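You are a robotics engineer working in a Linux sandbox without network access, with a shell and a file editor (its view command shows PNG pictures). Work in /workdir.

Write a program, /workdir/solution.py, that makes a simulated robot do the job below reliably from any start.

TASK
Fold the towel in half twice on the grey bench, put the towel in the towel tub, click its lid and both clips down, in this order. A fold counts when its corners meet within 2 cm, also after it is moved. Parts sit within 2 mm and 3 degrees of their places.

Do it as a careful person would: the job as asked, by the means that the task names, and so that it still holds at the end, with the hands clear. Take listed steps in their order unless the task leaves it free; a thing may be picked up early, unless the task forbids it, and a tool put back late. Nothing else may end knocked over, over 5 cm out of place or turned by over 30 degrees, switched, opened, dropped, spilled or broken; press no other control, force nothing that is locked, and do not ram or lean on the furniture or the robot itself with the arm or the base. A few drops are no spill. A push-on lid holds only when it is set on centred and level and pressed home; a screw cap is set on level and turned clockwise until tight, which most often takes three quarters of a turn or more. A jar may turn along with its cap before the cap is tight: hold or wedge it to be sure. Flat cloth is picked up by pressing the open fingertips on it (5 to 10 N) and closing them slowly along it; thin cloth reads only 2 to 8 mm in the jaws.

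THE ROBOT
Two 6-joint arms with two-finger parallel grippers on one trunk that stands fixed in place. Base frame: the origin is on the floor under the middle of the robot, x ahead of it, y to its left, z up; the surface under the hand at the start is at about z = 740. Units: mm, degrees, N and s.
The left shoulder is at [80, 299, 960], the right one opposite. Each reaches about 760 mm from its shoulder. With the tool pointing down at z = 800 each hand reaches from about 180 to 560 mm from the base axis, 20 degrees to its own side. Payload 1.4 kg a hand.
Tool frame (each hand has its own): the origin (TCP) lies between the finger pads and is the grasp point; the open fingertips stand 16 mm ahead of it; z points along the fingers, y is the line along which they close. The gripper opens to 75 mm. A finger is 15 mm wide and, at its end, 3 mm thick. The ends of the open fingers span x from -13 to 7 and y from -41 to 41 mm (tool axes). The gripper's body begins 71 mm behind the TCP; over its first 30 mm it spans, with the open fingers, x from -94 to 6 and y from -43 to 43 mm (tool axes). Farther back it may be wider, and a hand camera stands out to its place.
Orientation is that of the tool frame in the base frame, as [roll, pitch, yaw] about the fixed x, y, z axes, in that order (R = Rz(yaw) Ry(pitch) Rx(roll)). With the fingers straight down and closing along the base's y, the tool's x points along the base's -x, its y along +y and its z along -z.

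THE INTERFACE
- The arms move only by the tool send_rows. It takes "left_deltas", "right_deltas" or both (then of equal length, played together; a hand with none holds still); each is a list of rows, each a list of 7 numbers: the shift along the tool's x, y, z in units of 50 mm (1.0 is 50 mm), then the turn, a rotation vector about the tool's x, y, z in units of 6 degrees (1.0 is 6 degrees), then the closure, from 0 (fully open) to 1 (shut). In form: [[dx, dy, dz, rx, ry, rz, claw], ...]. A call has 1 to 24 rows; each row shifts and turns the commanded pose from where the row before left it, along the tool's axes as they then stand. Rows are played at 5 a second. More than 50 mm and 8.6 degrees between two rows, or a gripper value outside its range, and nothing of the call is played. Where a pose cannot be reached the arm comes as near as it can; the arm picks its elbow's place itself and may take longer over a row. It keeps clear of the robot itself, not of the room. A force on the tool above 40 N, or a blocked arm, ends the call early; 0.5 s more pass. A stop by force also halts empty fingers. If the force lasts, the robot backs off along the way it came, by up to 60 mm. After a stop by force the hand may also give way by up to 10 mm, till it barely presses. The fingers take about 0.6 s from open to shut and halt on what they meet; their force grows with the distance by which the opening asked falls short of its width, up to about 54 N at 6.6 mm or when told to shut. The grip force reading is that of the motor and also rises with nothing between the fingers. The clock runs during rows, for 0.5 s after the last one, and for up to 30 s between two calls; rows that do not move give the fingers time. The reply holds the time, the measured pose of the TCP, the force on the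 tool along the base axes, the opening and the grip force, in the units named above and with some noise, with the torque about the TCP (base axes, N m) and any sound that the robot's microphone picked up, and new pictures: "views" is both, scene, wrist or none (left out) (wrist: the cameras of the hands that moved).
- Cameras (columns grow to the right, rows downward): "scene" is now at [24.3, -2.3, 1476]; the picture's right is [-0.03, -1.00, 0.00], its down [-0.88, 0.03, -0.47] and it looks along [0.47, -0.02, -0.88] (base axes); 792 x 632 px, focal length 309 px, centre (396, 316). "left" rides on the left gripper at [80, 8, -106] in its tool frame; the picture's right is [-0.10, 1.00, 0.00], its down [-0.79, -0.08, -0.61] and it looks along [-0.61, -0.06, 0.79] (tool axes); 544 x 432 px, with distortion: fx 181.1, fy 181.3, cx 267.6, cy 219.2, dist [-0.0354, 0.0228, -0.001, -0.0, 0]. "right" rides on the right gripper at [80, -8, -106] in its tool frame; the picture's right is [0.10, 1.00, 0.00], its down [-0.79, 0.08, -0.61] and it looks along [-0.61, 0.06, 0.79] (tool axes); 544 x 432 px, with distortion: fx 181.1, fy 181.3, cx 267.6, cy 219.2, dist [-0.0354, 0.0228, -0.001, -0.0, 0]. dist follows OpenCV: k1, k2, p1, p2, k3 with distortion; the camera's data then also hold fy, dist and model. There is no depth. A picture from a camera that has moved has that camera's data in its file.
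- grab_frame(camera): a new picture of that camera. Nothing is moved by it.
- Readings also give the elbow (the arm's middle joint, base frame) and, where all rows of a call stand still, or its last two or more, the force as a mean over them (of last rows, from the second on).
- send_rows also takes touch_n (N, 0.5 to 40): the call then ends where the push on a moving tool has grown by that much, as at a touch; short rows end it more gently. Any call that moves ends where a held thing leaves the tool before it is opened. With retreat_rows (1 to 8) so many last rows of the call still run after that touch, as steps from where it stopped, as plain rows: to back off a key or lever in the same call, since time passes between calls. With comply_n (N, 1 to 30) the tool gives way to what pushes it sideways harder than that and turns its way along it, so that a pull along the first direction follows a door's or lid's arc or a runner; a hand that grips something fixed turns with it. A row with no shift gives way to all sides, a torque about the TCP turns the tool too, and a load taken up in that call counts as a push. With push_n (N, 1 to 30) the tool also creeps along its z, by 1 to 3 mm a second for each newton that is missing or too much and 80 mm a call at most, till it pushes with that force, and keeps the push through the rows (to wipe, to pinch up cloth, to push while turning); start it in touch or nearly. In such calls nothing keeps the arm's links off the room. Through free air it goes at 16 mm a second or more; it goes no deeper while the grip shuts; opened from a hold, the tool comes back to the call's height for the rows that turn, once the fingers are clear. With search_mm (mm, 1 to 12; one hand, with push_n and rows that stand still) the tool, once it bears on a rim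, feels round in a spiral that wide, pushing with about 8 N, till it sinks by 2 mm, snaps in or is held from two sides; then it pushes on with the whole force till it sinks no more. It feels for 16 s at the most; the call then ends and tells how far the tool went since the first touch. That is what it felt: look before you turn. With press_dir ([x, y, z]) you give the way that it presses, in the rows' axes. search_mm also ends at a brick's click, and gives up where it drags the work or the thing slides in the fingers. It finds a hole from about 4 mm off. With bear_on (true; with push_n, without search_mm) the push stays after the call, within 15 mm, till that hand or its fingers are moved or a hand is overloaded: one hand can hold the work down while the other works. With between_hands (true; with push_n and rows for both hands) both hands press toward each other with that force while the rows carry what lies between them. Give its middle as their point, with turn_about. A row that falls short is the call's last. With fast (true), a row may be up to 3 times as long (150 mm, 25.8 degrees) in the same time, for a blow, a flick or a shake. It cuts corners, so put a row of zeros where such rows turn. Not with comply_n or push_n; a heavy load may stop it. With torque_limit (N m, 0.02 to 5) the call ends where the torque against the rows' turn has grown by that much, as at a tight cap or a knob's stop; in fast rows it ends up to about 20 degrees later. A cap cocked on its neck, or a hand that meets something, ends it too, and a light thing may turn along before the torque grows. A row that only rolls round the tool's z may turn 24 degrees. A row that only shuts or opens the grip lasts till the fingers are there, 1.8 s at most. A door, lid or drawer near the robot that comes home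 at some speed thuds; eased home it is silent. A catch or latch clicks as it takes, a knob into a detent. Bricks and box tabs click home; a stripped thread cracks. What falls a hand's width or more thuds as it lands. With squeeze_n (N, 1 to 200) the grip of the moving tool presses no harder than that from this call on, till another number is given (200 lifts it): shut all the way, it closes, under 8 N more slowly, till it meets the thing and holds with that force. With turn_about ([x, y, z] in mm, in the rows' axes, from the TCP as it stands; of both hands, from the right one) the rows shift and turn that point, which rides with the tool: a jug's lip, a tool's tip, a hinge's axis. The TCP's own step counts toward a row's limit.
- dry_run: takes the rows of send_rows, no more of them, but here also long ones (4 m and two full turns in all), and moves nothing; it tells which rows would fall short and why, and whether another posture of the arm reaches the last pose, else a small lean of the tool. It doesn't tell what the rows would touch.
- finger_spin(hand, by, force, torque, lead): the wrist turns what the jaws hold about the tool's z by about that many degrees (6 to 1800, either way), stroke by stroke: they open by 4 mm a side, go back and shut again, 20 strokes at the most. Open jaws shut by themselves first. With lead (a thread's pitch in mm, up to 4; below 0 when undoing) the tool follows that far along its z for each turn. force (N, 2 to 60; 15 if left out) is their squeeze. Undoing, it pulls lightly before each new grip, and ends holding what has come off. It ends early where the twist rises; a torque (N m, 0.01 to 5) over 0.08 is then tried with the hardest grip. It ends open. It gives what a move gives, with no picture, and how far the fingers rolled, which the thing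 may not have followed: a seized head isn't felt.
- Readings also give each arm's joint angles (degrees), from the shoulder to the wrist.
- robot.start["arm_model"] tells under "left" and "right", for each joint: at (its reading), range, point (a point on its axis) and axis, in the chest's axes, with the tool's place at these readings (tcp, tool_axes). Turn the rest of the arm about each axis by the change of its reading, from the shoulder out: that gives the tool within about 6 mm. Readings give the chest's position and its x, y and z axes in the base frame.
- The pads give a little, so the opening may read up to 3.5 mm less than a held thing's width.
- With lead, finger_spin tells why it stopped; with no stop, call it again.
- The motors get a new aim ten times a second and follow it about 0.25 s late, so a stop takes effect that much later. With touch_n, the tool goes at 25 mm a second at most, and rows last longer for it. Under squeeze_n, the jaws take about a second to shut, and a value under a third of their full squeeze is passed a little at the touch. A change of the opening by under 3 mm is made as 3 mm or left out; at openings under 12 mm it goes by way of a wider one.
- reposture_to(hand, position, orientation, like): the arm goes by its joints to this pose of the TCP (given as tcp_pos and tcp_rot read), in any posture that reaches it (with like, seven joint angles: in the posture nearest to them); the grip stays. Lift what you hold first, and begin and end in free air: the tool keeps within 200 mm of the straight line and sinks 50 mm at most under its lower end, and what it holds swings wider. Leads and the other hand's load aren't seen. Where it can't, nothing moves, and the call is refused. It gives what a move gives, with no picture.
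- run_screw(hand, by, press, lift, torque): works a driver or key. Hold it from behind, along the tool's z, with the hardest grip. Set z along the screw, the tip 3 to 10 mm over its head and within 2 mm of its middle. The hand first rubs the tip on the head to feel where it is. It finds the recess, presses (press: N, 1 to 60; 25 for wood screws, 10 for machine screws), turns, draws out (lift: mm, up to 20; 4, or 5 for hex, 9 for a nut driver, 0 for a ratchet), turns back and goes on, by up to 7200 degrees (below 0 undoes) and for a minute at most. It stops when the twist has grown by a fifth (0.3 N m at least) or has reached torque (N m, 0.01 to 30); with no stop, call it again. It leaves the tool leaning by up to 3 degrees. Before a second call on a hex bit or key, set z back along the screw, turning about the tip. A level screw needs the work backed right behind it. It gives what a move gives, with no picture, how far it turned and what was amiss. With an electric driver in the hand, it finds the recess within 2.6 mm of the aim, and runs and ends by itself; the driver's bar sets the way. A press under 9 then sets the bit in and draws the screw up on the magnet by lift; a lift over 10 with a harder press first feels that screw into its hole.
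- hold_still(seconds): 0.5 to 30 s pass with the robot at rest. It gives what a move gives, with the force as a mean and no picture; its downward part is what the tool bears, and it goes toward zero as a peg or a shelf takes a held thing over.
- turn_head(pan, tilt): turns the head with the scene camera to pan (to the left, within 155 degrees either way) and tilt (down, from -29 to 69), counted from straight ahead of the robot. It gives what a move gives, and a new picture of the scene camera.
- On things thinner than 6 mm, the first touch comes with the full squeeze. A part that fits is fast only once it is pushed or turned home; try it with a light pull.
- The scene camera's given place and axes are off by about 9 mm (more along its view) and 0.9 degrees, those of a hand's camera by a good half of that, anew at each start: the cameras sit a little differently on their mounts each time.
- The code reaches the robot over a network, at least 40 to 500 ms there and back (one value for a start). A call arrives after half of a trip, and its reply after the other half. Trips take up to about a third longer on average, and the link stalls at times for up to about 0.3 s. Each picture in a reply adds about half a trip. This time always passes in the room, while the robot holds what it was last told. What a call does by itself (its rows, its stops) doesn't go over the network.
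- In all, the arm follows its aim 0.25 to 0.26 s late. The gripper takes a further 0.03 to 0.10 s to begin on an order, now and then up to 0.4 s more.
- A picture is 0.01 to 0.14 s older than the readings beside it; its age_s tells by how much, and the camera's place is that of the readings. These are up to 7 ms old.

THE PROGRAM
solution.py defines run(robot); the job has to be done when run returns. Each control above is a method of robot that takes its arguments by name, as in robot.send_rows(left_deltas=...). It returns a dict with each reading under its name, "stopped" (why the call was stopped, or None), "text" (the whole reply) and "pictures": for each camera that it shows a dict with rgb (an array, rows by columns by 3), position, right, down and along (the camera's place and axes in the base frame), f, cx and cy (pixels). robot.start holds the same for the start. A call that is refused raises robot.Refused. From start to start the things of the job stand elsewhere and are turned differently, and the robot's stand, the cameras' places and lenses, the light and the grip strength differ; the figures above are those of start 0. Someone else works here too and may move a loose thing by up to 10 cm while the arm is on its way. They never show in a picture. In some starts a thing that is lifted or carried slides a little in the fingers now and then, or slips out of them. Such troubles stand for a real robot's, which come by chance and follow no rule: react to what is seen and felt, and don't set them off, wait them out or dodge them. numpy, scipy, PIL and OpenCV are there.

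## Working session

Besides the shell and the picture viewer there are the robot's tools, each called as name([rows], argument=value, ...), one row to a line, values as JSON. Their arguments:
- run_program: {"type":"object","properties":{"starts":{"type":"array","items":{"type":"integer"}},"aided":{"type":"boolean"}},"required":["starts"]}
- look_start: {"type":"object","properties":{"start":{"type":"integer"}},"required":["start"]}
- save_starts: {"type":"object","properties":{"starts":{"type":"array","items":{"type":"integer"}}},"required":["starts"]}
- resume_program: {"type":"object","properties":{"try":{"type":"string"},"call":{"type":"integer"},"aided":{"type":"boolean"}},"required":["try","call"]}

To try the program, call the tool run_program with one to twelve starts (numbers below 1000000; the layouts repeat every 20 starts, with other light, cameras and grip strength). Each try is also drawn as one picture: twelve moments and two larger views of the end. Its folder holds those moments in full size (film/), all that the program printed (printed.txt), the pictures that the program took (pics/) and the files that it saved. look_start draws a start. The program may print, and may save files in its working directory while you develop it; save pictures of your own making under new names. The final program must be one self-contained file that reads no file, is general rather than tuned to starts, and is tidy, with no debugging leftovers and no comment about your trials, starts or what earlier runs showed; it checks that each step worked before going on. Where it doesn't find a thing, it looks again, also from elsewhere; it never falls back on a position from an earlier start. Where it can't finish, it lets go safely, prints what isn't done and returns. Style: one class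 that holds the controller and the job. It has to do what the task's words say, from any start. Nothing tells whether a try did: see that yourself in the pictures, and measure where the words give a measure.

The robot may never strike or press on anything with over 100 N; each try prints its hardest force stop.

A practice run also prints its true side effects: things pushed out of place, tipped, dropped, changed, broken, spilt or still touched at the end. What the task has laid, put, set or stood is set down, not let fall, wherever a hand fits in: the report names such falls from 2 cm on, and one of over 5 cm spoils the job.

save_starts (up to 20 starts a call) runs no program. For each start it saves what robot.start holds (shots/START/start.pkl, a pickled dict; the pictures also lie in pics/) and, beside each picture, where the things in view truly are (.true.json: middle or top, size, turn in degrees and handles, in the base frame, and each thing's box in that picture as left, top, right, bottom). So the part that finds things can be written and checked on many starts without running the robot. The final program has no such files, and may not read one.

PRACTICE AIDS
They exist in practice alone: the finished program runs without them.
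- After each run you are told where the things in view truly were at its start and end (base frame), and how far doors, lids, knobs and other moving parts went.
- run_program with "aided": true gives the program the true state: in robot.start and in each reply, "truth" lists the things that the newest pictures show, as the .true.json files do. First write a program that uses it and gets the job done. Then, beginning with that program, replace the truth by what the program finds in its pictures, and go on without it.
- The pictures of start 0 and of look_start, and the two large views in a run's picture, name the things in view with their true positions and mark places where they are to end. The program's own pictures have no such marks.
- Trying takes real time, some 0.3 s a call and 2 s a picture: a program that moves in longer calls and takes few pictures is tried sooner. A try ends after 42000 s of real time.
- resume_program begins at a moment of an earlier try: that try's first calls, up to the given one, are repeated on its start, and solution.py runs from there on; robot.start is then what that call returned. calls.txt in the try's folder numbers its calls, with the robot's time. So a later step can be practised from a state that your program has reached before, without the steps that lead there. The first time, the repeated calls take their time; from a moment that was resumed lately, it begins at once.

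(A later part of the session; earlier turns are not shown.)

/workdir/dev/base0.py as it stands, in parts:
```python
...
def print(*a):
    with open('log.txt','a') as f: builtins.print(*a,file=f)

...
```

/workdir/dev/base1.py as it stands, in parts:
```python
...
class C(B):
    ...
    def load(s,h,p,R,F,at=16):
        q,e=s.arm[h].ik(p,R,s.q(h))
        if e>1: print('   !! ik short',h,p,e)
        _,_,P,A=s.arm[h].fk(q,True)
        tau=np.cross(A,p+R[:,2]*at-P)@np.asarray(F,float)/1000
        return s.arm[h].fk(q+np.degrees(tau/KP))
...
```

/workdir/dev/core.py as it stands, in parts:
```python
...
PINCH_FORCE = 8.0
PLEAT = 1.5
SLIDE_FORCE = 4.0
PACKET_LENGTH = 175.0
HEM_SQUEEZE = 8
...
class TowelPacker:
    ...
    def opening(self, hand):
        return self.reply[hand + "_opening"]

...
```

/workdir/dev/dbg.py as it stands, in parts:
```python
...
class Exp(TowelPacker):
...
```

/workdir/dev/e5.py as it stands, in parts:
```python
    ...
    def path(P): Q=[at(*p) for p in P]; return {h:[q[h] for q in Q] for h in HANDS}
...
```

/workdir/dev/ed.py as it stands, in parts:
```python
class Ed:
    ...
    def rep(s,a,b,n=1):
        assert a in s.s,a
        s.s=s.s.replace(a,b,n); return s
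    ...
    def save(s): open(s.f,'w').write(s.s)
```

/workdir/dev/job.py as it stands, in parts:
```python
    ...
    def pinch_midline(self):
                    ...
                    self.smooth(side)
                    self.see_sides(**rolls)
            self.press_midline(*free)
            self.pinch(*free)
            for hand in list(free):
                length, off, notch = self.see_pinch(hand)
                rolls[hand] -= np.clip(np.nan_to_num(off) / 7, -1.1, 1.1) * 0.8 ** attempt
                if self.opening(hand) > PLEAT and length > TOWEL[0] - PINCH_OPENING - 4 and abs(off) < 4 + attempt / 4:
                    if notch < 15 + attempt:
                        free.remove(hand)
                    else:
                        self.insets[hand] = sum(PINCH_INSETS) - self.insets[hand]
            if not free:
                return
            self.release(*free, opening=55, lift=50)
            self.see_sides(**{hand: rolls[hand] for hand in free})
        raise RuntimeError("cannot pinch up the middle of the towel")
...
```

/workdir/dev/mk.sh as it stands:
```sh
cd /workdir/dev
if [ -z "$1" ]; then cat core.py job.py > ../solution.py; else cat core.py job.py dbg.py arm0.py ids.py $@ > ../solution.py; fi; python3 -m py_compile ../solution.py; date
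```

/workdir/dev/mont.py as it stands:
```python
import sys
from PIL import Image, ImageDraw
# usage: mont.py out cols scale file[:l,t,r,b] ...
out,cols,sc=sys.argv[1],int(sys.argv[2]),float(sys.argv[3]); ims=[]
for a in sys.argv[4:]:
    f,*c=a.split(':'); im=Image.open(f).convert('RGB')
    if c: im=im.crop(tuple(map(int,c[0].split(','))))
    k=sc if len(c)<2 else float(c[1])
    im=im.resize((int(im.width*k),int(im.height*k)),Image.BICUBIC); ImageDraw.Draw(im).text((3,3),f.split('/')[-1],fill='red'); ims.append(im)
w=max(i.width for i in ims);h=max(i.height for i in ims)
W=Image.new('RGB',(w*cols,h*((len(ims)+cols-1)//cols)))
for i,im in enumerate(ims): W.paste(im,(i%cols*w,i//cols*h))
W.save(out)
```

View /workdir/pics/z.png

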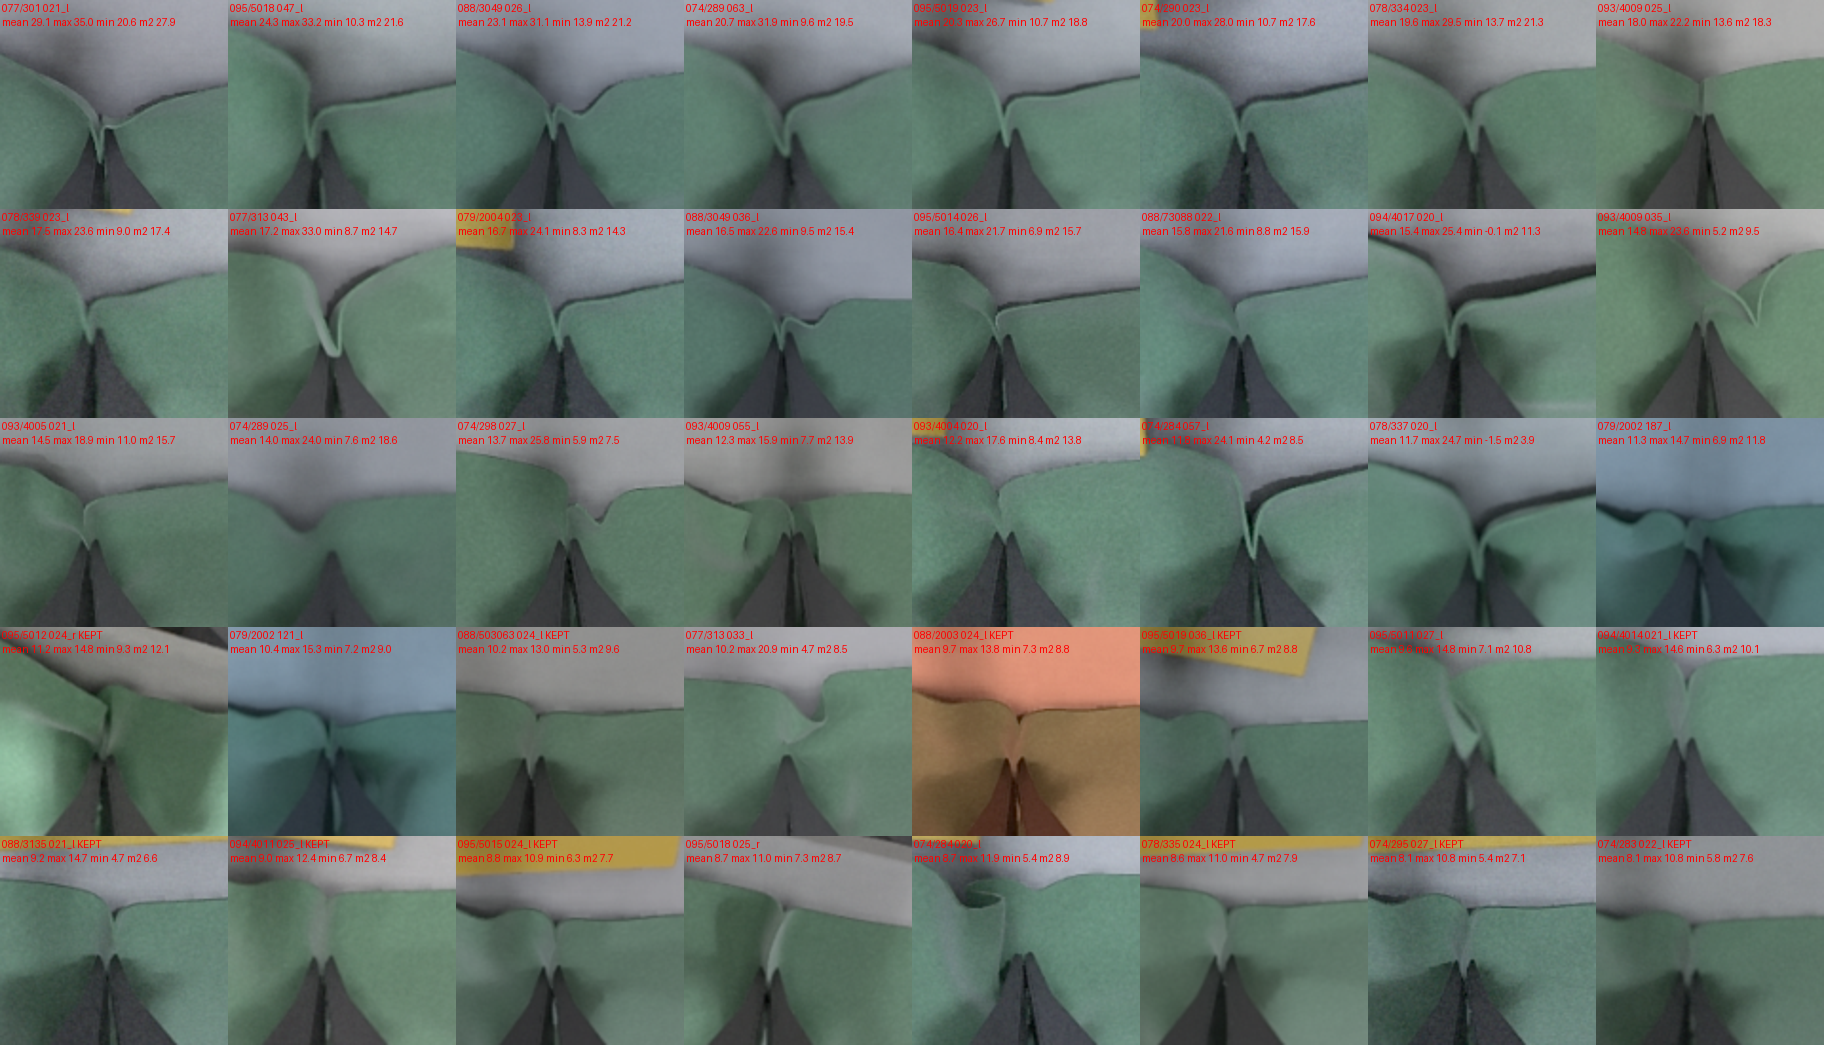

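```bash
cd /workdir/dev; python3 - <<'E'
from ed import Ed
Ed('core.py').rep('''PLEAT = 1.5
''','''PLEAT = 1.5
DEEPEST_NOTCH = {"left": 15.0, "right": 12.0}
''').save()
Ed('job.py').rep("if notch < 15 + attempt:","if notch < DEEPEST_NOTCH[hand] + attempt:").save()
E
cat > v2.py <<'E'
def variant(b):
    Exp.EXTRA={'lay_packet':['right'],'second_fold':['right'],'take_packet':['right']}
    real=Exp.see_pinch; force=[int(abs(b.robot.start['left_tcp_pos'][0]*10+b.robot.start['right_tcp_pos'][1]*10))%2]
    def see(s,hand):
        r=real(s,hand)
        if hand=='right' and s.opening(hand)<10 and force[0] and s.insets['right']>30:
            print('forced right re-pinch'); return r[0],r[1],99
        return r
    Exp.see_pinch=see
E
sh mk.sh v2.py; cat smoke2.py; python3 smoke2.py | tail -3; cat n2.py l6.py
```

```text
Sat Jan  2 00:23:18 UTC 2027
# run the built solution.py against a kinematic fake that serves recorded pictures; stops after a few calls
import sys,os,pickle,numpy as np
sys.path.insert(0,'/workdir/dev'); from off import load
os.makedirs('/tmp/sm',exist_ok=True); os.chdir('/tmp/sm'); os.system('rm -f log.txt')
L=pickle.load(open('/workdir/runs/047_start199/log.pkl','rb'))[0]
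class R:
    class Refused(Exception): pass
    start=L[0][2]; i=0
    def __getattr__(s,n):
        def f(**k):
            s.i+=1
            if s.i>12 or L[s.i][0]!=n: raise KeyboardInterrupt(f'smoke ok up to call {s.i}')
            return L[s.i][2]
        return f
S=load('/workdir/solution.py')
if len(sys.argv)>1: S.which=lambda b:int(sys.argv[1])
try: S.run(R())
except KeyboardInterrupt as e: print(e)
smoke ok up to call 13
# new second fold: spreads and offsets of the upper half (ahead = toward the corners, out = toward the hems)
import sys,re,glob,pickle,numpy as np
from scipy.spatial.distance import pdist
print('start lie | F1 | folded spread (side out) | turned | in tub | end | grips z/opening | slides')
for b in sys.argv[1:]:
  for d in sorted(glob.glob(f'/workdir/runs/{b}_start*'),key=lambda d:int(d.split('start')[1])):
    if not glob.glob(d+'/log.pkl'): continue
    s=int(d.split('start')[1]); L=pickle.load(open(d+'/log.pkl','rb'))[0]; txt=open(d+'/log.txt').read()
    def T(i,n='towel'): return next(x for _,_,r in L[i::-1] for x in r.get('truth') or [] if x['name']==n)
    def I(n): return [int(m) for m in re.findall(r'#(\d+) t\d+ r\d+ %s '%n,txt)]
    if not I('second_fold'): print(s,'-'); continue
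    along=s%20 in(5,6,7,8,11,13,14,15); c=np.array(T(I('first_fold')[-1])['own_corners']); k=I('second_fold')[-1]
    o='%4d %s | %2d %2d'%(s,'xa'[along],np.linalg.norm(c[0]-c[1]),np.linalg.norm(c[2]-c[3]))
    for i,M in zip([k,*[i for i in I('slide_folded') if i>k][-1:],*I('lay_packet')[-1:]],(((-1,0),(0,1)),((1,0),(0,-1)),((0,1),(-1,0)) if along else ((1,0),(0,1)))):
        c=np.array(T(i)['own_corners']); h=np.array(M)@(c[0]+c[1]-c[2]-c[3])[:2]/2; o+=' | %2d (%3.0f %3.0f)'%(pdist(c).max(),*h)
    t=T(len(L)-1); o+=' | %2d top %d'%(pdist(np.array(t['own_corners'])).max(),t['top_z']-740)
    o+=' | '+' '.join('%.0f/%s'%(float(z),w) for z,w in re.findall(r'take_hems +r\(\S+ \S+ (\S+)\) e\d+ o(\S+)',txt) if float(w)<20 and float(z)<17)
    print(o,'|',sum(i<k for i in I('slide_folded'))//2,sum(i>k for i in I('slide_folded'))//2,'pinches',len(re.findall(r'see_pinch \(left \(.*\) \d\.\d',txt)))
import glob,sys,json,numpy as np
from PIL import Image,ImageDraw
import cur as S
ims=[]
for d in sorted(glob.glob(f'/workdir/runs/{sys.argv[1]}_start*')):
    fs=sorted(glob.glob(d+'/pics/*.png')); seq=''.join(f.split('_')[-1][0] for f in fs); print(d[-4:],seq,open(d+'/calls.txt').read().split('\n')[-2])
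    best=None
    for f in fs:
        if 'scene' in f:
            im=np.array(Image.open(f).convert('RGB')); v=dict(image=S.white_balanced(im,S.colour_cast(im))); p=S.patches(v,'green')
            if p and S.cv2.contourArea(p[0])>2000: best=f,p[0].mean(0)
    f,(x,y)=best; im=Image.open(f).convert('RGB').crop((int(x-70),int(y-65),int(x+70),int(y+65))).resize((350,325),Image.BICUBIC); ImageDraw.Draw(im).text((3,3),d[-4:]+' '+f[-13:],fill='red'); ims.append(im)
W=Image.new('RGB',(350*5,325*((len(ims)+4)//5)))
for i,im in enumerate(ims): W.paste(im,(i%5*350,i//5*325))
W.save('/workdir/pics/z.png')
```

run_program(starts=[5012,6000,6001,6002,6003,6004,6005,6006,6007,6008,6009,6010], aided=true)

```text
start 5012: the program ran to its end; ended at 306 s after 139 calls; force stops 0; side effects: none; picture: runs/100_start5012/film.png
truly, at the start (base frame, mm): towel middle [360.0, -105.0, 742.0], its own corners [[204.0, -270.0, 743.0], [483.0, -292.0, 741.0], [522.0, 57.0, 741.0], [228.0, 82.0, 741.0]], 94% lying open; grey bench top [469.0, 350.0, 740.0], turned -90.0 degrees; towel tub top [602.0, 313.0, 744.0], turned -81.0 degrees; towel tub middle [602.0, 313.0, 769.0], turned -81.0 degrees; blue tub lid middle [350.0, 229.0, 758.0], turned -92.0 degrees; left tub clip middle [355.0, 362.0, 754.0], turned to 99.9 degrees (shut 0.0, open 100.0); right tub clip middle [345.0, 97.0, 754.0], turned to 99.9 degrees (shut 0.0, open 100.0); crumpled t-shirt middle [372.0, 545.0, 770.0], its own corners (two of the hem, then the upper outer ends) [[295.0, 565.0, 742.0], [361.0, 516.0, 744.0], [360.0, 459.0, 741.0], [317.0, 634.0, 741.0]], the middle of its top edge [471.0, 520.0, 749.0], 18% lying open
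truly, at the end (base frame, mm): grey bench top [469.0, 350.0, 740.0], turned -90.0 degrees; towel tub middle [584.0, 316.0, 769.0], turned -81.0 degrees; blue tub lid middle [584.0, 316.0, 808.0], turned -81.0 degrees; crumpled t-shirt middle [372.0, 545.0, 770.0], its own corners (two of the hem, then the upper outer ends) [[295.0, 565.0, 742.0], [361.0, 516.0, 744.0], [360.0, 459.0, 741.0], [317.0, 634.0, 741.0]], the middle of its top edge [471.0, 520.0, 749.0], 18% lying open; folded orange t-shirt middle [372.0, 835.0, 771.0], turned -89.0 degrees; folded orange t-shirt middle [381.0, 828.0, 750.0], turned -91.0 degrees; left tub clip middle [564.0, 435.0, 785.0], turned to -0.0 degrees (shut 0.0, open 100.0)
truly, parts that move: left tub clip turns from 0 (shut) to 100 (open) degrees: 99.9 at the start, -0 to 99.9 on the way, -0 at the end; right tub clip turns from 0 (shut) to 100 (open) degrees: 99.9 at the start, -0 to 99.9 on the way, -0 at the end
forced right re-pinch
The towel lies folded in the tub, and the lid and both clips are down.

start 6000: the program ran to its end; ended at 345 s after 133 calls; force stops 0; side effects: none; picture: runs/100_start6000/film.png
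truly, at the start (base frame, mm): towel middle [389.0, -105.0, 742.0], its own corners [[247.0, -282.0, 743.0], [527.0, -281.0, 741.0], [538.0, 70.0, 741.0], [243.0, 71.0, 741.0]], 95% lying open; grey bench top [469.0, 350.0, 740.0], turned -90.0 degrees; towel tub top [608.0, 284.0, 744.0], turned -103.0 degrees; towel tub middle [608.0, 284.0, 769.0], turned -103.0 degrees; blue tub lid middle [340.0, 230.0, 758.0], turned 95.0 degrees; left tub clip middle [352.0, 98.0, 754.0], turned to 99.8 degrees (shut 0.0, open 100.0); right tub clip middle [328.0, 362.0, 754.0], turned to 99.8 degrees (shut 0.0, open 100.0); crumpled t-shirt middle [372.0, 545.0, 770.0], its own corners (two of the hem, then the upper outer ends) [[295.0, 565.0, 742.0], [361.0, 516.0, 744.0], [360.0, 459.0, 741.0], [317.0, 634.0, 741.0]], the middle of its top edge [471.0, 520.0, 749.0], 18% lying open
truly, at the end (base frame, mm): grey bench top [469.0, 350.0, 740.0], turned -90.0 degrees; towel tub middle [605.0, 279.0, 769.0], turned -103.0 degrees; blue tub lid middle [605.0, 279.0, 808.0], turned 77.0 degrees; crumpled t-shirt middle [372.0, 545.0, 770.0], its own corners (two of the hem, then the upper outer ends) [[295.0, 565.0, 742.0], [361.0, 516.0, 744.0], [360.0, 459.0, 741.0], [317.0, 634.0, 741.0]], the middle of its top edge [471.0, 520.0, 749.0], 18% lying open; folded orange t-shirt middle [372.0, 835.0, 771.0], turned -89.0 degrees; folded orange t-shirt middle [381.0, 828.0, 750.0], turned -91.0 degrees; right tub clip middle [631.0, 396.0, 785.0], turned to -0.0 degrees (shut 0.0, open 100.0)
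truly, parts that move: left tub clip turns from 0 (shut) to 100 (open) degrees: 99.8 at the start, -0 to 99.8 on the way, -0 at the end; right tub clip turns from 0 (shut) to 100 (open) degrees: 99.8 at the start, -0 to 99.8 on the way, -0 at the end
The towel lies folded in the tub, and the lid and both clips are down.

start 6001: the program ran to its end; ended at 282 s after 121 calls; force stops 0; side effects: none; picture: runs/100_start6001/film.png
truly, at the start (base frame, mm): towel middle [389.0, -105.0, 742.0], its own corners [[247.0, -282.0, 743.0], [527.0, -281.0, 741.0], [538.0, 70.0, 741.0], [243.0, 71.0, 741.0]], 95% lying open; grey bench top [469.0, 350.0, 740.0], turned -90.0 degrees; towel tub top [600.0, 241.0, 744.0], turned -95.0 degrees; towel tub middle [600.0, 241.0, 769.0], turned -95.0 degrees; blue tub lid middle [337.0, 254.0, 758.0], turned -92.0 degrees; crumpled t-shirt middle [372.0, 545.0, 770.0], its own corners (two of the hem, then the upper outer ends) [[295.0, 565.0, 742.0], [361.0, 516.0, 744.0], [360.0, 459.0, 741.0], [317.0, 634.0, 741.0]], the middle of its top edge [471.0, 520.0, 749.0], 18% lying open; left tub clip middle [340.0, 386.0, 754.0], turned to 99.9 degrees (shut 0.0, open 100.0); right tub clip middle [333.0, 121.0, 754.0], turned to 99.9 degrees (shut 0.0, open 100.0); folded orange t-shirt middle [372.0, 835.0, 771.0], turned -89.0 degrees; folded orange t-shirt middle [381.0, 828.0, 750.0], turned -91.0 degrees
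truly, at the end (base frame, mm): grey bench top [469.0, 350.0, 740.0], turned -90.0 degrees; towel tub middle [597.0, 230.0, 769.0], turned -94.0 degrees; blue tub lid middle [597.0, 230.0, 808.0], turned -94.0 degrees; crumpled t-shirt middle [372.0, 545.0, 770.0], its own corners (two of the hem, then the upper outer ends) [[295.0, 565.0, 742.0], [361.0, 516.0, 744.0], [360.0, 459.0, 741.0], [317.0, 634.0, 741.0]], the middle of its top edge [471.0, 520.0, 749.0], 18% lying open; folded orange t-shirt middle [372.0, 835.0, 771.0], turned -89.0 degrees; folded orange t-shirt middle [381.0, 828.0, 750.0], turned -91.0 degrees; left tub clip middle [605.0, 350.0, 785.0], turned to -0.0 degrees (shut 0.0, open 100.0)
truly, parts that move: left tub clip turns from 0 (shut) to 100 (open) degrees: 99.9 at the start, -0 to 99.9 on the way, -0 at the end; right tub clip turns from 0 (shut) to 100 (open) degrees: 99.9 at the start, -0 to 99.9 on the way, -0 at the end
The towel lies folded in the tub, and the lid and both clips are down.

start 6002: the program ran to its end; ended at 264 s after 125 calls; force stops 0; side effects: none; picture: runs/100_start6002/film.png
truly, at the start (base frame, mm): towel middle [339.0, -205.0, 742.0], its own corners [[197.0, -382.0, 743.0], [477.0, -381.0, 741.0], [488.0, -30.0, 741.0], [193.0, -29.0, 741.0]], 95% lying open; grey bench top [419.0, 250.0, 740.0], turned -90.0 degrees; towel tub top [569.0, 120.0, 744.0], turned 92.0 degrees; towel tub middle [569.0, 120.0, 769.0], turned 92.0 degrees; blue tub lid middle [284.0, 181.0, 758.0], turned -87.0 degrees; crumpled t-shirt middle [322.0, 445.0, 770.0], its own corners (two of the hem, then the upper outer ends) [[245.0, 465.0, 742.0], [311.0, 416.0, 744.0], [310.0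, 359.0, 741.0], [267.0, 534.0, 741.0]], the middle of its top edge [421.0, 420.0, 749.0], 18% lying open; left tub clip middle [278.0, 313.0, 754.0], turned to 99.9 degrees (shut 0.0, open 100.0); right tub clip middle [290.0, 49.0, 754.0], turned to 99.9 degrees (shut 0.0, open 100.0); folded orange t-shirt middle [322.0, 735.0, 771.0], turned -89.0 degrees; folded orange t-shirt middle [331.0, 728.0, 750.0], turned -91.0 degrees
truly, at the end (base frame, mm): grey bench top [419.0, 250.0, 740.0], turned -90.0 degrees; towel tub middle [557.0, 109.0, 769.0], turned 92.0 degrees; blue tub lid middle [557.0, 109.0, 808.0], turned -88.0 degrees; crumpled t-shirt middle [322.0, 445.0, 770.0], its own corners (two of the hem, then the upper outer ends) [[245.0, 465.0, 742.0], [311.0, 416.0, 744.0], [310.0, 359.0, 741.0], [267.0, 534.0, 741.0]], the middle of its top edge [421.0, 420.0, 749.0], 18% lying open; folded orange t-shirt middle [322.0, 735.0, 771.0], turned -89.0 degrees; folded orange t-shirt middle [331.0, 728.0, 750.0], turned -91.0 degrees
truly, parts that move: left tub clip turns from 0 (shut) to 100 (open) degrees: 99.9 at the start, -0 to 99.9 on the way, -0 at the end; right tub clip turns from 0 (shut) to 100 (open) degrees: 99.9 at the start, -0 to 99.9 on the way, -0 at the end
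The towel lies folded in the tub, and the lid and both clips are down.

start 6003: the program ran to its end; ended at 325 s after 159 calls; force stops 0; side effects: none; picture: runs/100_start6003/film.png
truly, at the start (base frame, mm): towel middle [463.0, -212.0, 742.0], its own corners [[319.0, -388.0, 743.0], [600.0, -389.0, 741.0], [613.0, -38.0, 741.0], [318.0, -35.0, 741.0]], 95% lying open; grey bench top [519.0, 250.0, 740.0], turned -90.0 degrees; towel tub top [652.0, 154.0, 744.0], turned 69.0 degrees; towel tub middle [652.0, 154.0, 769.0], turned 69.0 degrees; blue tub lid middle [389.0, 155.0, 758.0], turned -90.0 degrees; crumpled t-shirt middle [422.0, 445.0, 770.0], its own corners (two of the hem, then the upper outer ends) [[345.0, 465.0, 742.0], [411.0, 416.0, 744.0], [410.0, 359.0, 741.0], [367.0, 534.0, 741.0]], the middle of its top edge [521.0, 420.0, 749.0], 18% lying open; left tub clip middle [389.0, 288.0, 754.0], turned to 99.9 degrees (shut 0.0, open 100.0); right tub clip middle [389.0, 22.0, 754.0], turned to 99.9 degrees (shut 0.0, open 100.0); folded orange t-shirt middle [422.0, 735.0, 771.0], turned -89.0 degrees; folded orange t-shirt middle [431.0, 728.0, 750.0], turned -91.0 degrees
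truly, at the end (base frame, mm): grey bench top [519.0, 250.0, 740.0], turned -90.0 degrees; towel tub middle [653.0, 135.0, 769.0], turned 68.0 degrees; blue tub lid middle [653.0, 135.0, 808.0], turned -112.0 degrees; crumpled t-shirt middle [422.0, 445.0, 770.0], its own corners (two of the hem, then the upper outer ends) [[345.0, 465.0, 742.0], [411.0, 416.0, 744.0], [410.0, 359.0, 741.0], [367.0, 534.0, 741.0]], the middle of its top edge [521.0, 420.0, 749.0], 18% lying open; folded orange t-shirt middle [422.0, 735.0, 771.0], turned -89.0 degrees; folded orange t-shirt middle [431.0, 728.0, 750.0], turned -91.0 degrees
truly, parts that move: left tub clip turns from 0 (shut) to 100 (open) degrees: 99.9 at the start, -0 to 99.9 on the way, -0 at the end; right tub clip turns from 0 (shut) to 100 (open) degrees: 99.9 at the start, -0 to 99.9 on the way, -0 at the end; mailer right front ear turns from 90 (shut) to 0 (open) degrees: -0 at the start, -0 to -0 on the way, -0 at the end; mailer front wall turns from 90 (shut) to 0 (open) degrees: 0 at the start, 0 to 0 on the way, 0 at the end
The towel lies folded in the tub, and the lid and both clips are down.

start 6004: the program ran to its end; ended at 276 s after 126 calls; force stops 0; side effects: none; picture: runs/100_start6004/film.png
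truly, at the start (base frame, mm): towel middle [389.0, -155.0, 742.0], its own corners [[247.0, -332.0, 743.0], [527.0, -331.0, 741.0], [538.0, 20.0, 741.0], [243.0, 21.0, 741.0]], 95% lying open; grey bench top [469.0, 300.0, 740.0], turned -90.0 degrees; towel tub top [599.0, 161.0, 744.0], turned 96.0 degrees; towel tub middle [599.0, 161.0, 769.0], turned 96.0 degrees; blue tub lid middle [336.0, 170.0, 758.0], turned -86.0 degrees; right tub clip middle [345.0, 38.0, 754.0], turned to 99.9 degrees (shut 0.0, open 100.0); left tub clip middle [328.0, 303.0, 754.0], turned to 99.9 degrees (shut 0.0, open 100.0); crumpled t-shirt middle [372.0, 495.0, 770.0], its own corners (two of the hem, then the upper outer ends) [[295.0, 515.0, 742.0], [361.0, 466.0, 744.0], [360.0, 409.0, 741.0], [317.0, 584.0, 741.0]], the middle of its top edge [471.0, 470.0, 749.0], 18% lying open
truly, at the end (base frame, mm): grey bench top [469.0, 300.0, 740.0], turned -90.0 degrees; towel tub middle [589.0, 163.0, 769.0], turned 97.0 degrees; blue tub lid middle [589.0, 163.0, 808.0], turned -83.0 degrees; crumpled t-shirt middle [372.0, 495.0, 770.0], its own corners (two of the hem, then the upper outer ends) [[295.0, 515.0, 742.0], [361.0, 466.0, 744.0], [360.0, 409.0, 741.0], [317.0, 584.0, 741.0]], the middle of its top edge [471.0, 470.0, 749.0], 18% lying open; folded orange t-shirt middle [372.0, 785.0, 771.0], turned -89.0 degrees; folded orange t-shirt middle [381.0, 778.0, 750.0], turned -91.0 degrees
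truly, parts that move: right tub clip turns from 0 (shut) to 100 (open) degrees: 99.9 at the start, -0 to 99.9 on the way, -0 at the end; left tub clip turns from 0 (shut) to 100 (open) degrees: 99.9 at the start, 0 to 99.9 on the way, -0 at the end
The towel lies folded in the tub, and the lid and both clips are down.

start 6005: the program ran to its end; ended at 347 s after 145 calls; force stops 0; side effects: none; picture: runs/100_start6005/film.png
truly, at the start (base frame, mm): towel middle [407.0, -41.0, 742.0], its own corners [[253.0, -208.0, 743.0], [532.0, -227.0, 741.0], [568.0, 123.0, 741.0], [273.0, 145.0, 741.0]], 94% lying open; grey bench top [519.0, 400.0, 740.0], turned -90.0 degrees; towel tub top [672.0, 378.0, 744.0], turned -8.0 degrees; towel tub middle [672.0, 378.0, 769.0], turned -8.0 degrees; blue tub lid middle [380.0, 329.0, 758.0], turned -95.0 degrees; left tub clip middle [391.0, 461.0, 754.0], turned to 99.9 degrees (shut 0.0, open 100.0); crumpled t-shirt middle [422.0, 595.0, 770.0], its own corners (two of the hem, then the upper outer ends) [[345.0, 615.0, 742.0], [411.0, 566.0, 744.0], [410.0, 509.0, 741.0], [367.0, 684.0, 741.0]], the middle of its top edge [521.0, 570.0, 749.0], 18% lying open; right tub clip middle [369.0, 197.0, 754.0], turned to 99.9 degrees (shut 0.0, open 100.0)
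truly, at the end (base frame, mm): grey bench top [519.0, 400.0, 740.0], turned -90.0 degrees; towel tub middle [663.0, 367.0, 769.0], turned -9.0 degrees; blue tub lid middle [663.0, 367.0, 808.0], turned -9.0 degrees; crumpled t-shirt middle [422.0, 595.0, 770.0], its own corners (two of the hem, then the upper outer ends) [[345.0, 615.0, 742.0], [411.0, 566.0, 744.0], [410.0, 509.0, 741.0], [367.0, 684.0, 741.0]], the middle of its top edge [521.0, 570.0, 749.0], 18% lying open; left tub clip middle [544.0, 386.0, 785.0], turned to -0.0 degrees (shut 0.0, open 100.0); folded orange t-shirt middle [422.0, 885.0, 771.0], turned -89.0 degrees; folded orange t-shirt middle [431.0, 878.0, 750.0], turned -91.0 degrees
truly, parts that move: left tub clip turns from 0 (shut) to 100 (open) degrees: 99.9 at the start, -0 to 99.9 on the way, -0 at the end; right tub clip turns from 0 (shut) to 100 (open) degrees: 99.9 at the start, -0 to 99.9 on the way, -0 at the end; mailer front wall turns from 90 (shut) to 0 (open) degrees: 0 at the start, 0 to 0 on the way, 0 at the end
forced right re-pinch
The towel lies folded in the tub, and the lid and both clips are down.

start 6006: the program ran to its end; ended at 298 s after 127 calls; force stops 0; side effects: none; picture: runs/100_start6006/film.png
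truly, at the start (base frame, mm): towel middle [389.0, -155.0, 742.0], its own corners [[247.0, -332.0, 743.0], [527.0, -331.0, 741.0], [538.0, 20.0, 741.0], [243.0, 21.0, 741.0]], 95% lying open; grey bench top [469.0, 300.0, 740.0], turned -90.0 degrees; towel tub top [614.0, 160.0, 744.0], turned 168.0 degrees; towel tub middle [614.0, 160.0, 769.0], turned 168.0 degrees; blue tub lid middle [332.0, 173.0, 758.0], turned -92.0 degrees; right tub clip middle [327.0, 40.0, 754.0], turned to 99.9 degrees (shut 0.0, open 100.0); left tub clip middle [337.0, 305.0, 754.0], turned to 99.9 degrees (shut 0.0, open 100.0); crumpled t-shirt middle [372.0, 495.0, 770.0], its own corners (two of the hem, then the upper outer ends) [[295.0, 515.0, 742.0], [361.0, 466.0, 744.0], [360.0, 409.0, 741.0], [317.0, 584.0, 741.0]], the middle of its top edge [471.0, 470.0, 749.0], 18% lying open
truly, at the end (base frame, mm): grey bench top [469.0, 300.0, 740.0], turned -90.0 degrees; towel tub middle [602.0, 158.0, 769.0], turned 168.0 degrees; blue tub lid middle [602.0, 158.0, 808.0], turned -12.0 degrees; crumpled t-shirt middle [372.0, 495.0, 770.0], its own corners (two of the hem, then the upper outer ends) [[295.0, 515.0, 742.0], [361.0, 466.0, 744.0], [360.0, 409.0, 741.0], [317.0, 584.0, 741.0]], the middle of its top edge [471.0, 470.0, 749.0], 18% lying open; folded orange t-shirt middle [372.0, 785.0, 771.0], turned -89.0 degrees; folded orange t-shirt middle [381.0, 778.0, 750.0], turned -91.0 degrees
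truly, parts that move: right tub clip turns from 0 (shut) to 100 (open) degrees: 99.9 at the start, -0 to 99.9 on the way, -0 at the end; left tub clip turns from 0 (shut) to 100 (open) degrees: 99.9 at the start, -0 to 99.9 on the way, -0 at the end
The towel lies folded in the tub, and the lid and both clips are down.

start 6007: the program ran to its end; ended at 264 s after 121 calls; force stops 0; side effects: none; picture: runs/100_start6007/film.png
truly, at the start (base frame, mm): towel middle [389.0, -155.0, 742.0], its own corners [[247.0, -332.0, 743.0], [527.0, -331.0, 741.0], [538.0, 20.0, 741.0], [243.0, 21.0, 741.0]], 95% lying open; grey bench top [469.0, 300.0, 740.0], turned -90.0 degrees; towel tub top [595.0, 138.0, 744.0], turned -3.0 degrees; towel tub middle [595.0, 138.0, 769.0], turned -3.0 degrees; blue tub lid middle [339.0, 156.0, 758.0], turned -94.0 degrees; right tub clip middle [331.0, 24.0, 754.0], turned to 99.9 degrees (shut 0.0, open 100.0); left tub clip middle [347.0, 289.0, 754.0], turned to 99.9 degrees (shut 0.0, open 100.0); crumpled t-shirt middle [372.0, 495.0, 770.0], its own corners (two of the hem, then the upper outer ends) [[295.0, 515.0, 742.0], [361.0, 466.0, 744.0], [360.0, 409.0, 741.0], [317.0, 584.0, 741.0]], the middle of its top edge [471.0, 470.0, 749.0], 18% lying open
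truly, at the end (base frame, mm): grey bench top [469.0, 300.0, 740.0], turned -90.0 degrees; towel tub middle [575.0, 142.0, 769.0], turned -3.0 degrees; blue tub lid middle [575.0, 142.0, 808.0], turned -3.0 degrees; crumpled t-shirt middle [372.0, 495.0, 770.0], its own corners (two of the hem, then the upper outer ends) [[295.0, 515.0, 742.0], [361.0, 466.0, 744.0], [360.0, 409.0, 741.0], [317.0, 584.0, 741.0]], the middle of its top edge [471.0, 470.0, 749.0], 18% lying open; folded orange t-shirt middle [372.0, 785.0, 771.0], turned -89.0 degrees; folded orange t-shirt middle [381.0, 778.0, 750.0], turned -91.0 degrees
truly, parts that move: right tub clip turns from 0 (shut) to 100 (open) degrees: 99.9 at the start, -0 to 99.9 on the way, -0 at the end; left tub clip turns from 0 (shut) to 100 (open) degrees: 99.9 at the start, 0 to 99.9 on the way, -0 at the end
The towel lies folded in the tub, and the lid and both clips are down.

start 6008: the program ran to its end; ended at 336 s after 146 calls; force stops 0; side effects: none; picture: runs/100_start6008/film.png
truly, at the start (base frame, mm): towel middle [413.0, -111.0, 742.0], its own corners [[268.0, -286.0, 743.0], [549.0, -289.0, 741.0], [564.0, 62.0, 741.0], [269.0, 67.0, 741.0]], 94% lying open; grey bench top [469.0, 300.0, 740.0], turned -90.0 degrees; towel tub top [602.0, 266.0, 744.0], turned -3.0 degrees; towel tub middle [602.0, 266.0, 769.0], turned -3.0 degrees; blue tub lid middle [335.0, 210.0, 758.0], turned -97.0 degrees; right tub clip middle [319.0, 79.0, 754.0], turned to 99.9 degrees (shut 0.0, open 100.0); crumpled t-shirt middle [372.0, 495.0, 770.0], its own corners (two of the hem, then the upper outer ends) [[295.0, 515.0, 742.0], [361.0, 466.0, 744.0], [360.0, 409.0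, 741.0], [317.0, 584.0, 741.0]], the middle of its top edge [471.0, 470.0, 749.0], 18% lying open; left tub clip middle [351.0, 342.0, 754.0], turned to 99.9 degrees (shut 0.0, open 100.0); folded orange t-shirt middle [372.0, 785.0, 771.0], turned -89.0 degrees; folded orange t-shirt middle [381.0, 778.0, 750.0], turned -91.0 degrees
truly, at the end (base frame, mm): grey bench top [469.0, 300.0, 740.0], turned -90.0 degrees; towel tub middle [591.0, 253.0, 769.0], turned -3.0 degrees; blue tub lid middle [591.0, 253.0, 808.0], turned -3.0 degrees; crumpled t-shirt middle [372.0, 495.0, 770.0], its own corners (two of the hem, then the upper outer ends) [[295.0, 515.0, 742.0], [361.0, 466.0, 744.0], [360.0, 409.0, 741.0], [317.0, 584.0, 741.0]], the middle of its top edge [471.0, 470.0, 749.0], 18% lying open; folded orange t-shirt middle [372.0, 785.0, 771.0], turned -89.0 degrees; folded orange t-shirt middle [381.0, 778.0, 750.0], turned -91.0 degrees; left tub clip middle [470.0, 260.0, 785.0], turned to -0.0 degrees (shut 0.0, open 100.0)
truly, parts that move: right tub clip turns from 0 (shut) to 100 (open) degrees: 99.9 at the start, -0 to 99.9 on the way, -0 at the end; left tub clip turns from 0 (shut) to 100 (open) degrees: 99.9 at the start, -0 to 99.9 on the way, -0 at the end
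The towel lies folded in the tub, and the lid and both clips are down.

start 6009: the program ran to its end; ended at 445 s after 189 calls; force stops 0; side effects: none; picture: runs/100_start6009/film.png
truly, at the start (base frame, mm): towel middle [477.0, -39.0, 742.0], its own corners [[327.0, -210.0, 743.0], [607.0, -221.0, 741.0], [634.0, 129.0, 741.0], [339.0, 143.0, 741.0]], 94% lying open; grey bench top [519.0, 400.0, 740.0], turned -90.0 degrees; towel tub top [657.0, 331.0, 744.0], turned -100.0 degrees; towel tub middle [657.0, 331.0, 769.0], turned -100.0 degrees; blue tub lid middle [384.0, 353.0, 758.0], turned -88.0 degrees; right tub clip middle [388.0, 221.0, 754.0], turned to 99.9 degrees (shut 0.0, open 100.0); left tub clip middle [380.0, 486.0, 754.0], turned to 99.9 degrees (shut 0.0, open 100.0); crumpled t-shirt middle [422.0, 595.0, 770.0], its own corners (two of the hem, then the upper outer ends) [[345.0, 615.0, 742.0], [411.0, 566.0, 744.0], [410.0, 509.0, 741.0], [367.0, 684.0, 741.0]], the middle of its top edge [521.0, 570.0, 749.0], 18% lying open
truly, at the end (base frame, mm): grey bench top [519.0, 400.0, 740.0], turned -90.0 degrees; towel tub middle [659.0, 310.0, 769.0], turned -102.0 degrees; blue tub lid middle [659.0, 310.0, 808.0], turned -102.0 degrees; crumpled t-shirt middle [422.0, 595.0, 770.0], its own corners (two of the hem, then the upper outer ends) [[345.0, 615.0, 742.0], [411.0, 566.0, 744.0], [410.0, 509.0, 741.0], [367.0, 684.0, 741.0]], the middle of its top edge [521.0, 570.0, 749.0], 18% lying open; folded orange t-shirt middle [422.0, 885.0, 771.0], turned -89.0 degrees; folded orange t-shirt middle [431.0, 878.0, 750.0], turned -91.0 degrees
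truly, parts that move: right tub clip turns from 0 (shut) to 100 (open) degrees: 99.9 at the start, -0 to 99.9 on the way, -0 at the end; left tub clip turns from 0 (shut) to 100 (open) degrees: 99.9 at the start, -0 to 99.9 on the way, -0 at the end; mailer front wall turns from 90 (shut) to 0 (open) degrees: 0 at the start, 0 to 0 on the way, 0 at the end
The towel lies folded in the tub, and the lid and both clips are down.

start 6010: the program ran to its end; ended at 322 s after 133 calls; force stops 0; side effects: none; picture: runs/100_start6010/film.png
truly, at the start (base frame, mm): towel middle [401.0, -167.0, 742.0], its own corners [[258.0, -343.0, 743.0], [539.0, -343.0, 741.0], [550.0, 8.0, 741.0], [255.0, 10.0, 741.0]], 93% lying open; grey bench top [469.0, 300.0, 740.0], turned -90.0 degrees; towel tub top [584.0, 193.0, 744.0], turned 93.0 degrees; towel tub middle [584.0, 193.0, 769.0], turned 93.0 degrees; blue tub lid middle [340.0, 162.0, 758.0], turned -87.0 degrees; left tub clip middle [334.0, 294.0, 754.0], turned to 99.9 degrees (shut 0.0, open 100.0); right tub clip middle [347.0, 30.0, 754.0], turned to 99.9 degrees (shut 0.0, open 100.0); crumpled t-shirt middle [372.0, 495.0, 770.0], its own corners (two of the hem, then the upper outer ends) [[295.0, 515.0, 742.0], [361.0, 466.0, 744.0], [360.0, 409.0, 741.0], [317.0, 584.0, 741.0]], the middle of its top edge [471.0, 470.0, 749.0], 18% lying open
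truly, at the end (base frame, mm): grey bench top [469.0, 300.0, 740.0], turned -90.0 degrees; towel tub middle [569.0, 194.0, 769.0], turned 93.0 degrees; blue tub lid middle [569.0, 194.0, 808.0], turned -87.0 degrees; crumpled t-shirt middle [372.0, 495.0, 770.0], its own corners (two of the hem, then the upper outer ends) [[295.0, 515.0, 742.0], [361.0, 466.0, 744.0], [360.0, 409.0, 741.0], [317.0, 584.0, 741.0]], the middle of its top edge [471.0, 470.0, 749.0], 18% lying open; folded orange t-shirt middle [372.0, 785.0, 771.0], turned -89.0 degrees; folded orange t-shirt middle [381.0, 778.0, 750.0], turned -91.0 degrees; left tub clip middle [563.0, 314.0, 785.0], turned to -0.0 degrees (shut 0.0, open 100.0)
truly, parts that move: left tub clip turns from 0 (shut) to 100 (open) degrees: 99.9 at the start, -0 to 99.9 on the way, -0 at the end; right tub clip turns from 0 (shut) to 100 (open) degrees: 99.9 at the start, -0 to 99.9 on the way, -0 at the end
forced right re-pinch
The towel lies folded in the tub, and the lid and both clips are down.
```

```bash
cd /workdir/dev; python3 n2.py 100; grep -h "see_pinch (right" ../runs/100_start{5012,6005,6010}/log.txt
```

```text
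start lie | F1 | folded spread (side out) | turned | in tub | end | grips z/opening | slides
5012 x |  8  4 | 13 ( -4  -4) | 17 ( -4  -2) |  9 ( -4   0) |  9 top 18 | 3/2.9 3/4.3 | 0 2 pinches 1
6000 x |  5  5 | 10 ( -2  -4) | 13 ( -2  -3) |  7 ( -0   2) |  7 top 19 | 5/3.1 7/5.2 | 0 1 pinches 1
6001 x |  7  8 | 10 ( -0  -2) | 11 ( -1   0) |  9 (  0   4) |  9 top 18 | 4/3.0 6/5.2 | 0 1 pinches 1
6002 x |  8 10 |  8 ( -2   0) | 10 ( -2   2) | 10 (  1   4) | 10 top 26 | 8/3.0 8/4.8 | 0 1 pinches 1
6003 x |  4  5 | 13 (  8  -3) | 14 (  6  -1) | 16 ( 10   5) | 16 top 20 | 8/3.0 9/4.8 | 1 2 pinches 2
6004 x |  9  3 |  9 ( -6   0) | 12 ( -6   3) | 14 ( -3  10) | 13 top 20 | 6/3.2 5/4.9 | 0 2 pinches 1
6005 a |  5  6 |  8 ( -2  -2) | 11 ( -3   0) |  8 ( -4   4) |  8 top 18 | 2/3.2 5/4.7 | 2 2 pinches 1
6006 a |  6  7 |  8 (  0  -2) | 11 ( -0   0) | 10 (  0   8) | 10 top 19 | 8/3.1 10/4.8 | 0 2 pinches 1
6007 a |  5  7 |  8 (  0  -2) | 12 (  0  -1) |  7 ( -0   4) |  7 top 19 | 5/3.1 8/4.9 | 0 1 pinches 1
6008 a |  5  5 |  7 ( -2  -2) | 10 ( -3   0) | 10 ( -5   2) |  9 top 18 | 3/3.2 3/6.2 | 0 2 pinches 2
6009 x |  4  6 | 11 (  2  -4) | 14 (  2  -2) | 10 (  4   3) | 10 top 19 | 4/3.0 7/4.9 | 0 2 pinches 4
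6010 x |  8  6 |  9 ( -2  -5) | 13 ( -2  -4) |  9 ( -2   2) |  8 top 19 | 1/2.9 5/5.0 | 0 1 pinches 1
    see_pinch (right (295 1.5 3.4) 39)
    see_pinch (right (295 0.68 3.1) 39)
    see_pinch (right (259 1.0 26.4) 1.8)
    see_pinch (right (289 -1.5 1.1) 39)
    see_pinch (right (289 0.41 0.70) 39)
    see_pinch (right (263 0.10 9.2) 2.2)
    see_pinch (right (294 0.14 3.4) 39)
    see_pinch (right (260 -0.77 6.9) 1.8)
    see_pinch (right (292 1.2 -4.8) 40)
    see_pinch (right (292 1.2 -5.5) 39)
    see_pinch (right (260 -0.35 8.8) 1.8)
    see_pinch (right (295 1.9 4.0) 39)
    see_pinch (right (296 0.71 4.1) 39)
    see_pinch (right (261 0.08 7.2) 1.8)
    see_pinch (right (288 2.1 -0.08) 39)
    see_pinch (right (287 0.70 -0.26) 39)
    see_pinch (right (261 -0.46 7.3) 2.2)
```

```bash
cd /workdir/dev; cat core.py job.py > cur.py; cat l7.py | head -30; python3 l6.py 100 >/dev/null; cp core.py core_100.py; cp job.py job_100.py
```

```text
import glob,sys,json,numpy as np
from PIL import Image,ImageDraw
import cur as S
from multiprocessing import Pool
def one(d):
    best=None
    for f in sorted(glob.glob(d+'/pics/*scene.png'))[2:]:
        im=np.array(Image.open(f).convert('RGB')); v=dict(image=S.white_balanced(im,S.colour_cast(im))); p=S.patches(v,'green')
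        if p and S.cv2.contourArea(p[0])>2600: best=f,p[0].mean(0),np.sqrt(S.cv2.contourArea(p[0]))*0.72
    if not best: return None
    f,(x,y),r=best; im=Image.open(f).convert('RGB').crop((int(x-r),int(y-r),int(x+r),int(y+r))).resize((170,170),Image.BICUBIC); ImageDraw.Draw(im).text((3,3),d.split('/')[-1].replace('start',''),fill='red'); return im
ims=[i for i in Pool(6).map(one,[d for b in sys.argv[1:] for d in sorted(glob.glob(f'/workdir/runs/{b}_start*'))]) if i]
n=11; W=Image.new('RGB',(170*n,170*((len(ims)+n-1)//n)))
for i,im in enumerate(ims): W.paste(im,(i%n*170,i//n*170))
W.save('/workdir/pics/z.png')
```

View /workdir/pics/z.png

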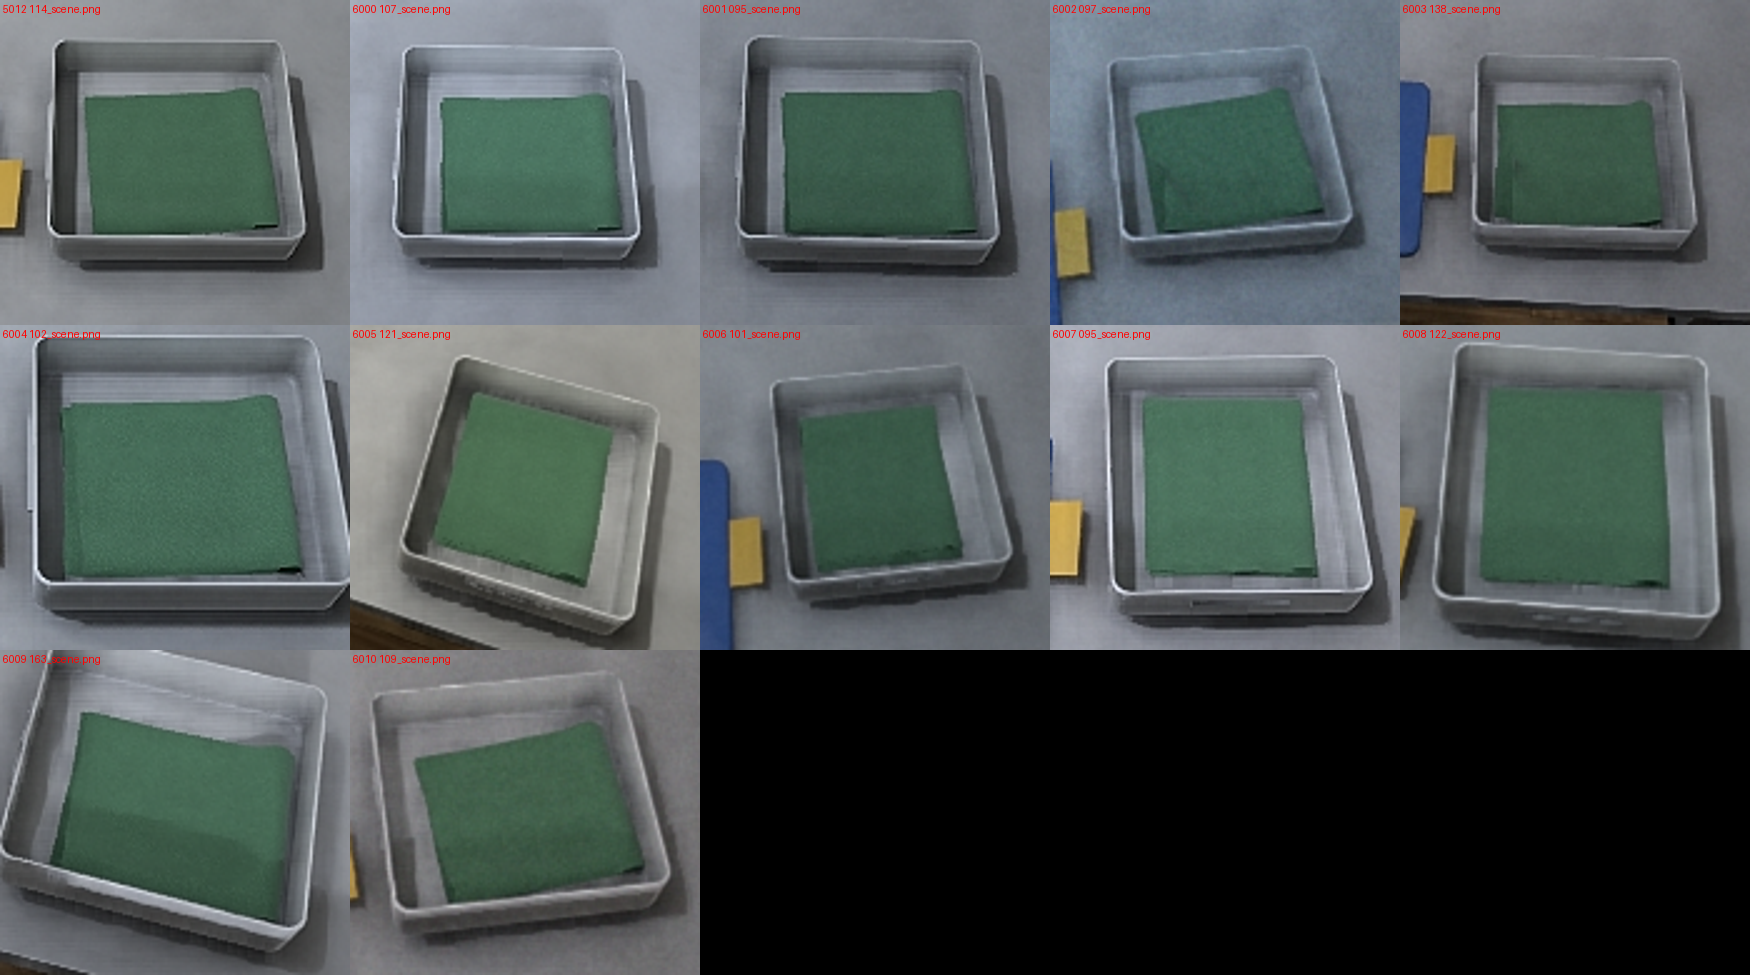

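```bash
cd /workdir/dev; cat > hang4.py <<'E'
import sys,glob,re,os,json,pickle,numpy as np
from PIL import Image,ImageDraw
name,which=sys.argv[1],int(sys.argv[2]); ims=[]
for b in sys.argv[3:]:
    for d in sorted(glob.glob(f'/workdir/runs/{b}*')):
        if not os.path.exists(d+'/log.txt'): continue
        I=[int(m) for m in re.findall(r'#(\d+) t\d+ r\d+ %s '%name,open(d+'/log.txt').read())]
        if not I: continue
        L=pickle.load(open(d+'/log.pkl','rb'))[0]; P=L[I[which]][2].get('pictures') or {}
        if 'right' not in P: continue
        im=Image.fromarray(P['right']['rgb']).crop((190,70,360,290)).resize((221,286),Image.BICUBIC); ImageDraw.Draw(im).text((2,2),d.split('/')[-1].replace('start',''),fill='red'); ims.append(im)
n=8; w,h=ims[0].size; W=Image.new('RGB',(w*n,h*((len(ims)+n-1)//n)))
for i,im in enumerate(ims): W.paste(im,(i%n*w,i//n*h))
W.save('/workdir/pics/z.png')
E
python3 hang4.py lay_packet 0 094 100; cd ..; P=runs/095_start5010; python3 dev/mont.py pics/y.png 3 2.6 $P/pics/085_scene.png:330,200,570,400 $P/pics/087_scene.png:330,200,570,400 $P/pics/093_scene.png:330,200,570,400
```

```text
(no output)
```

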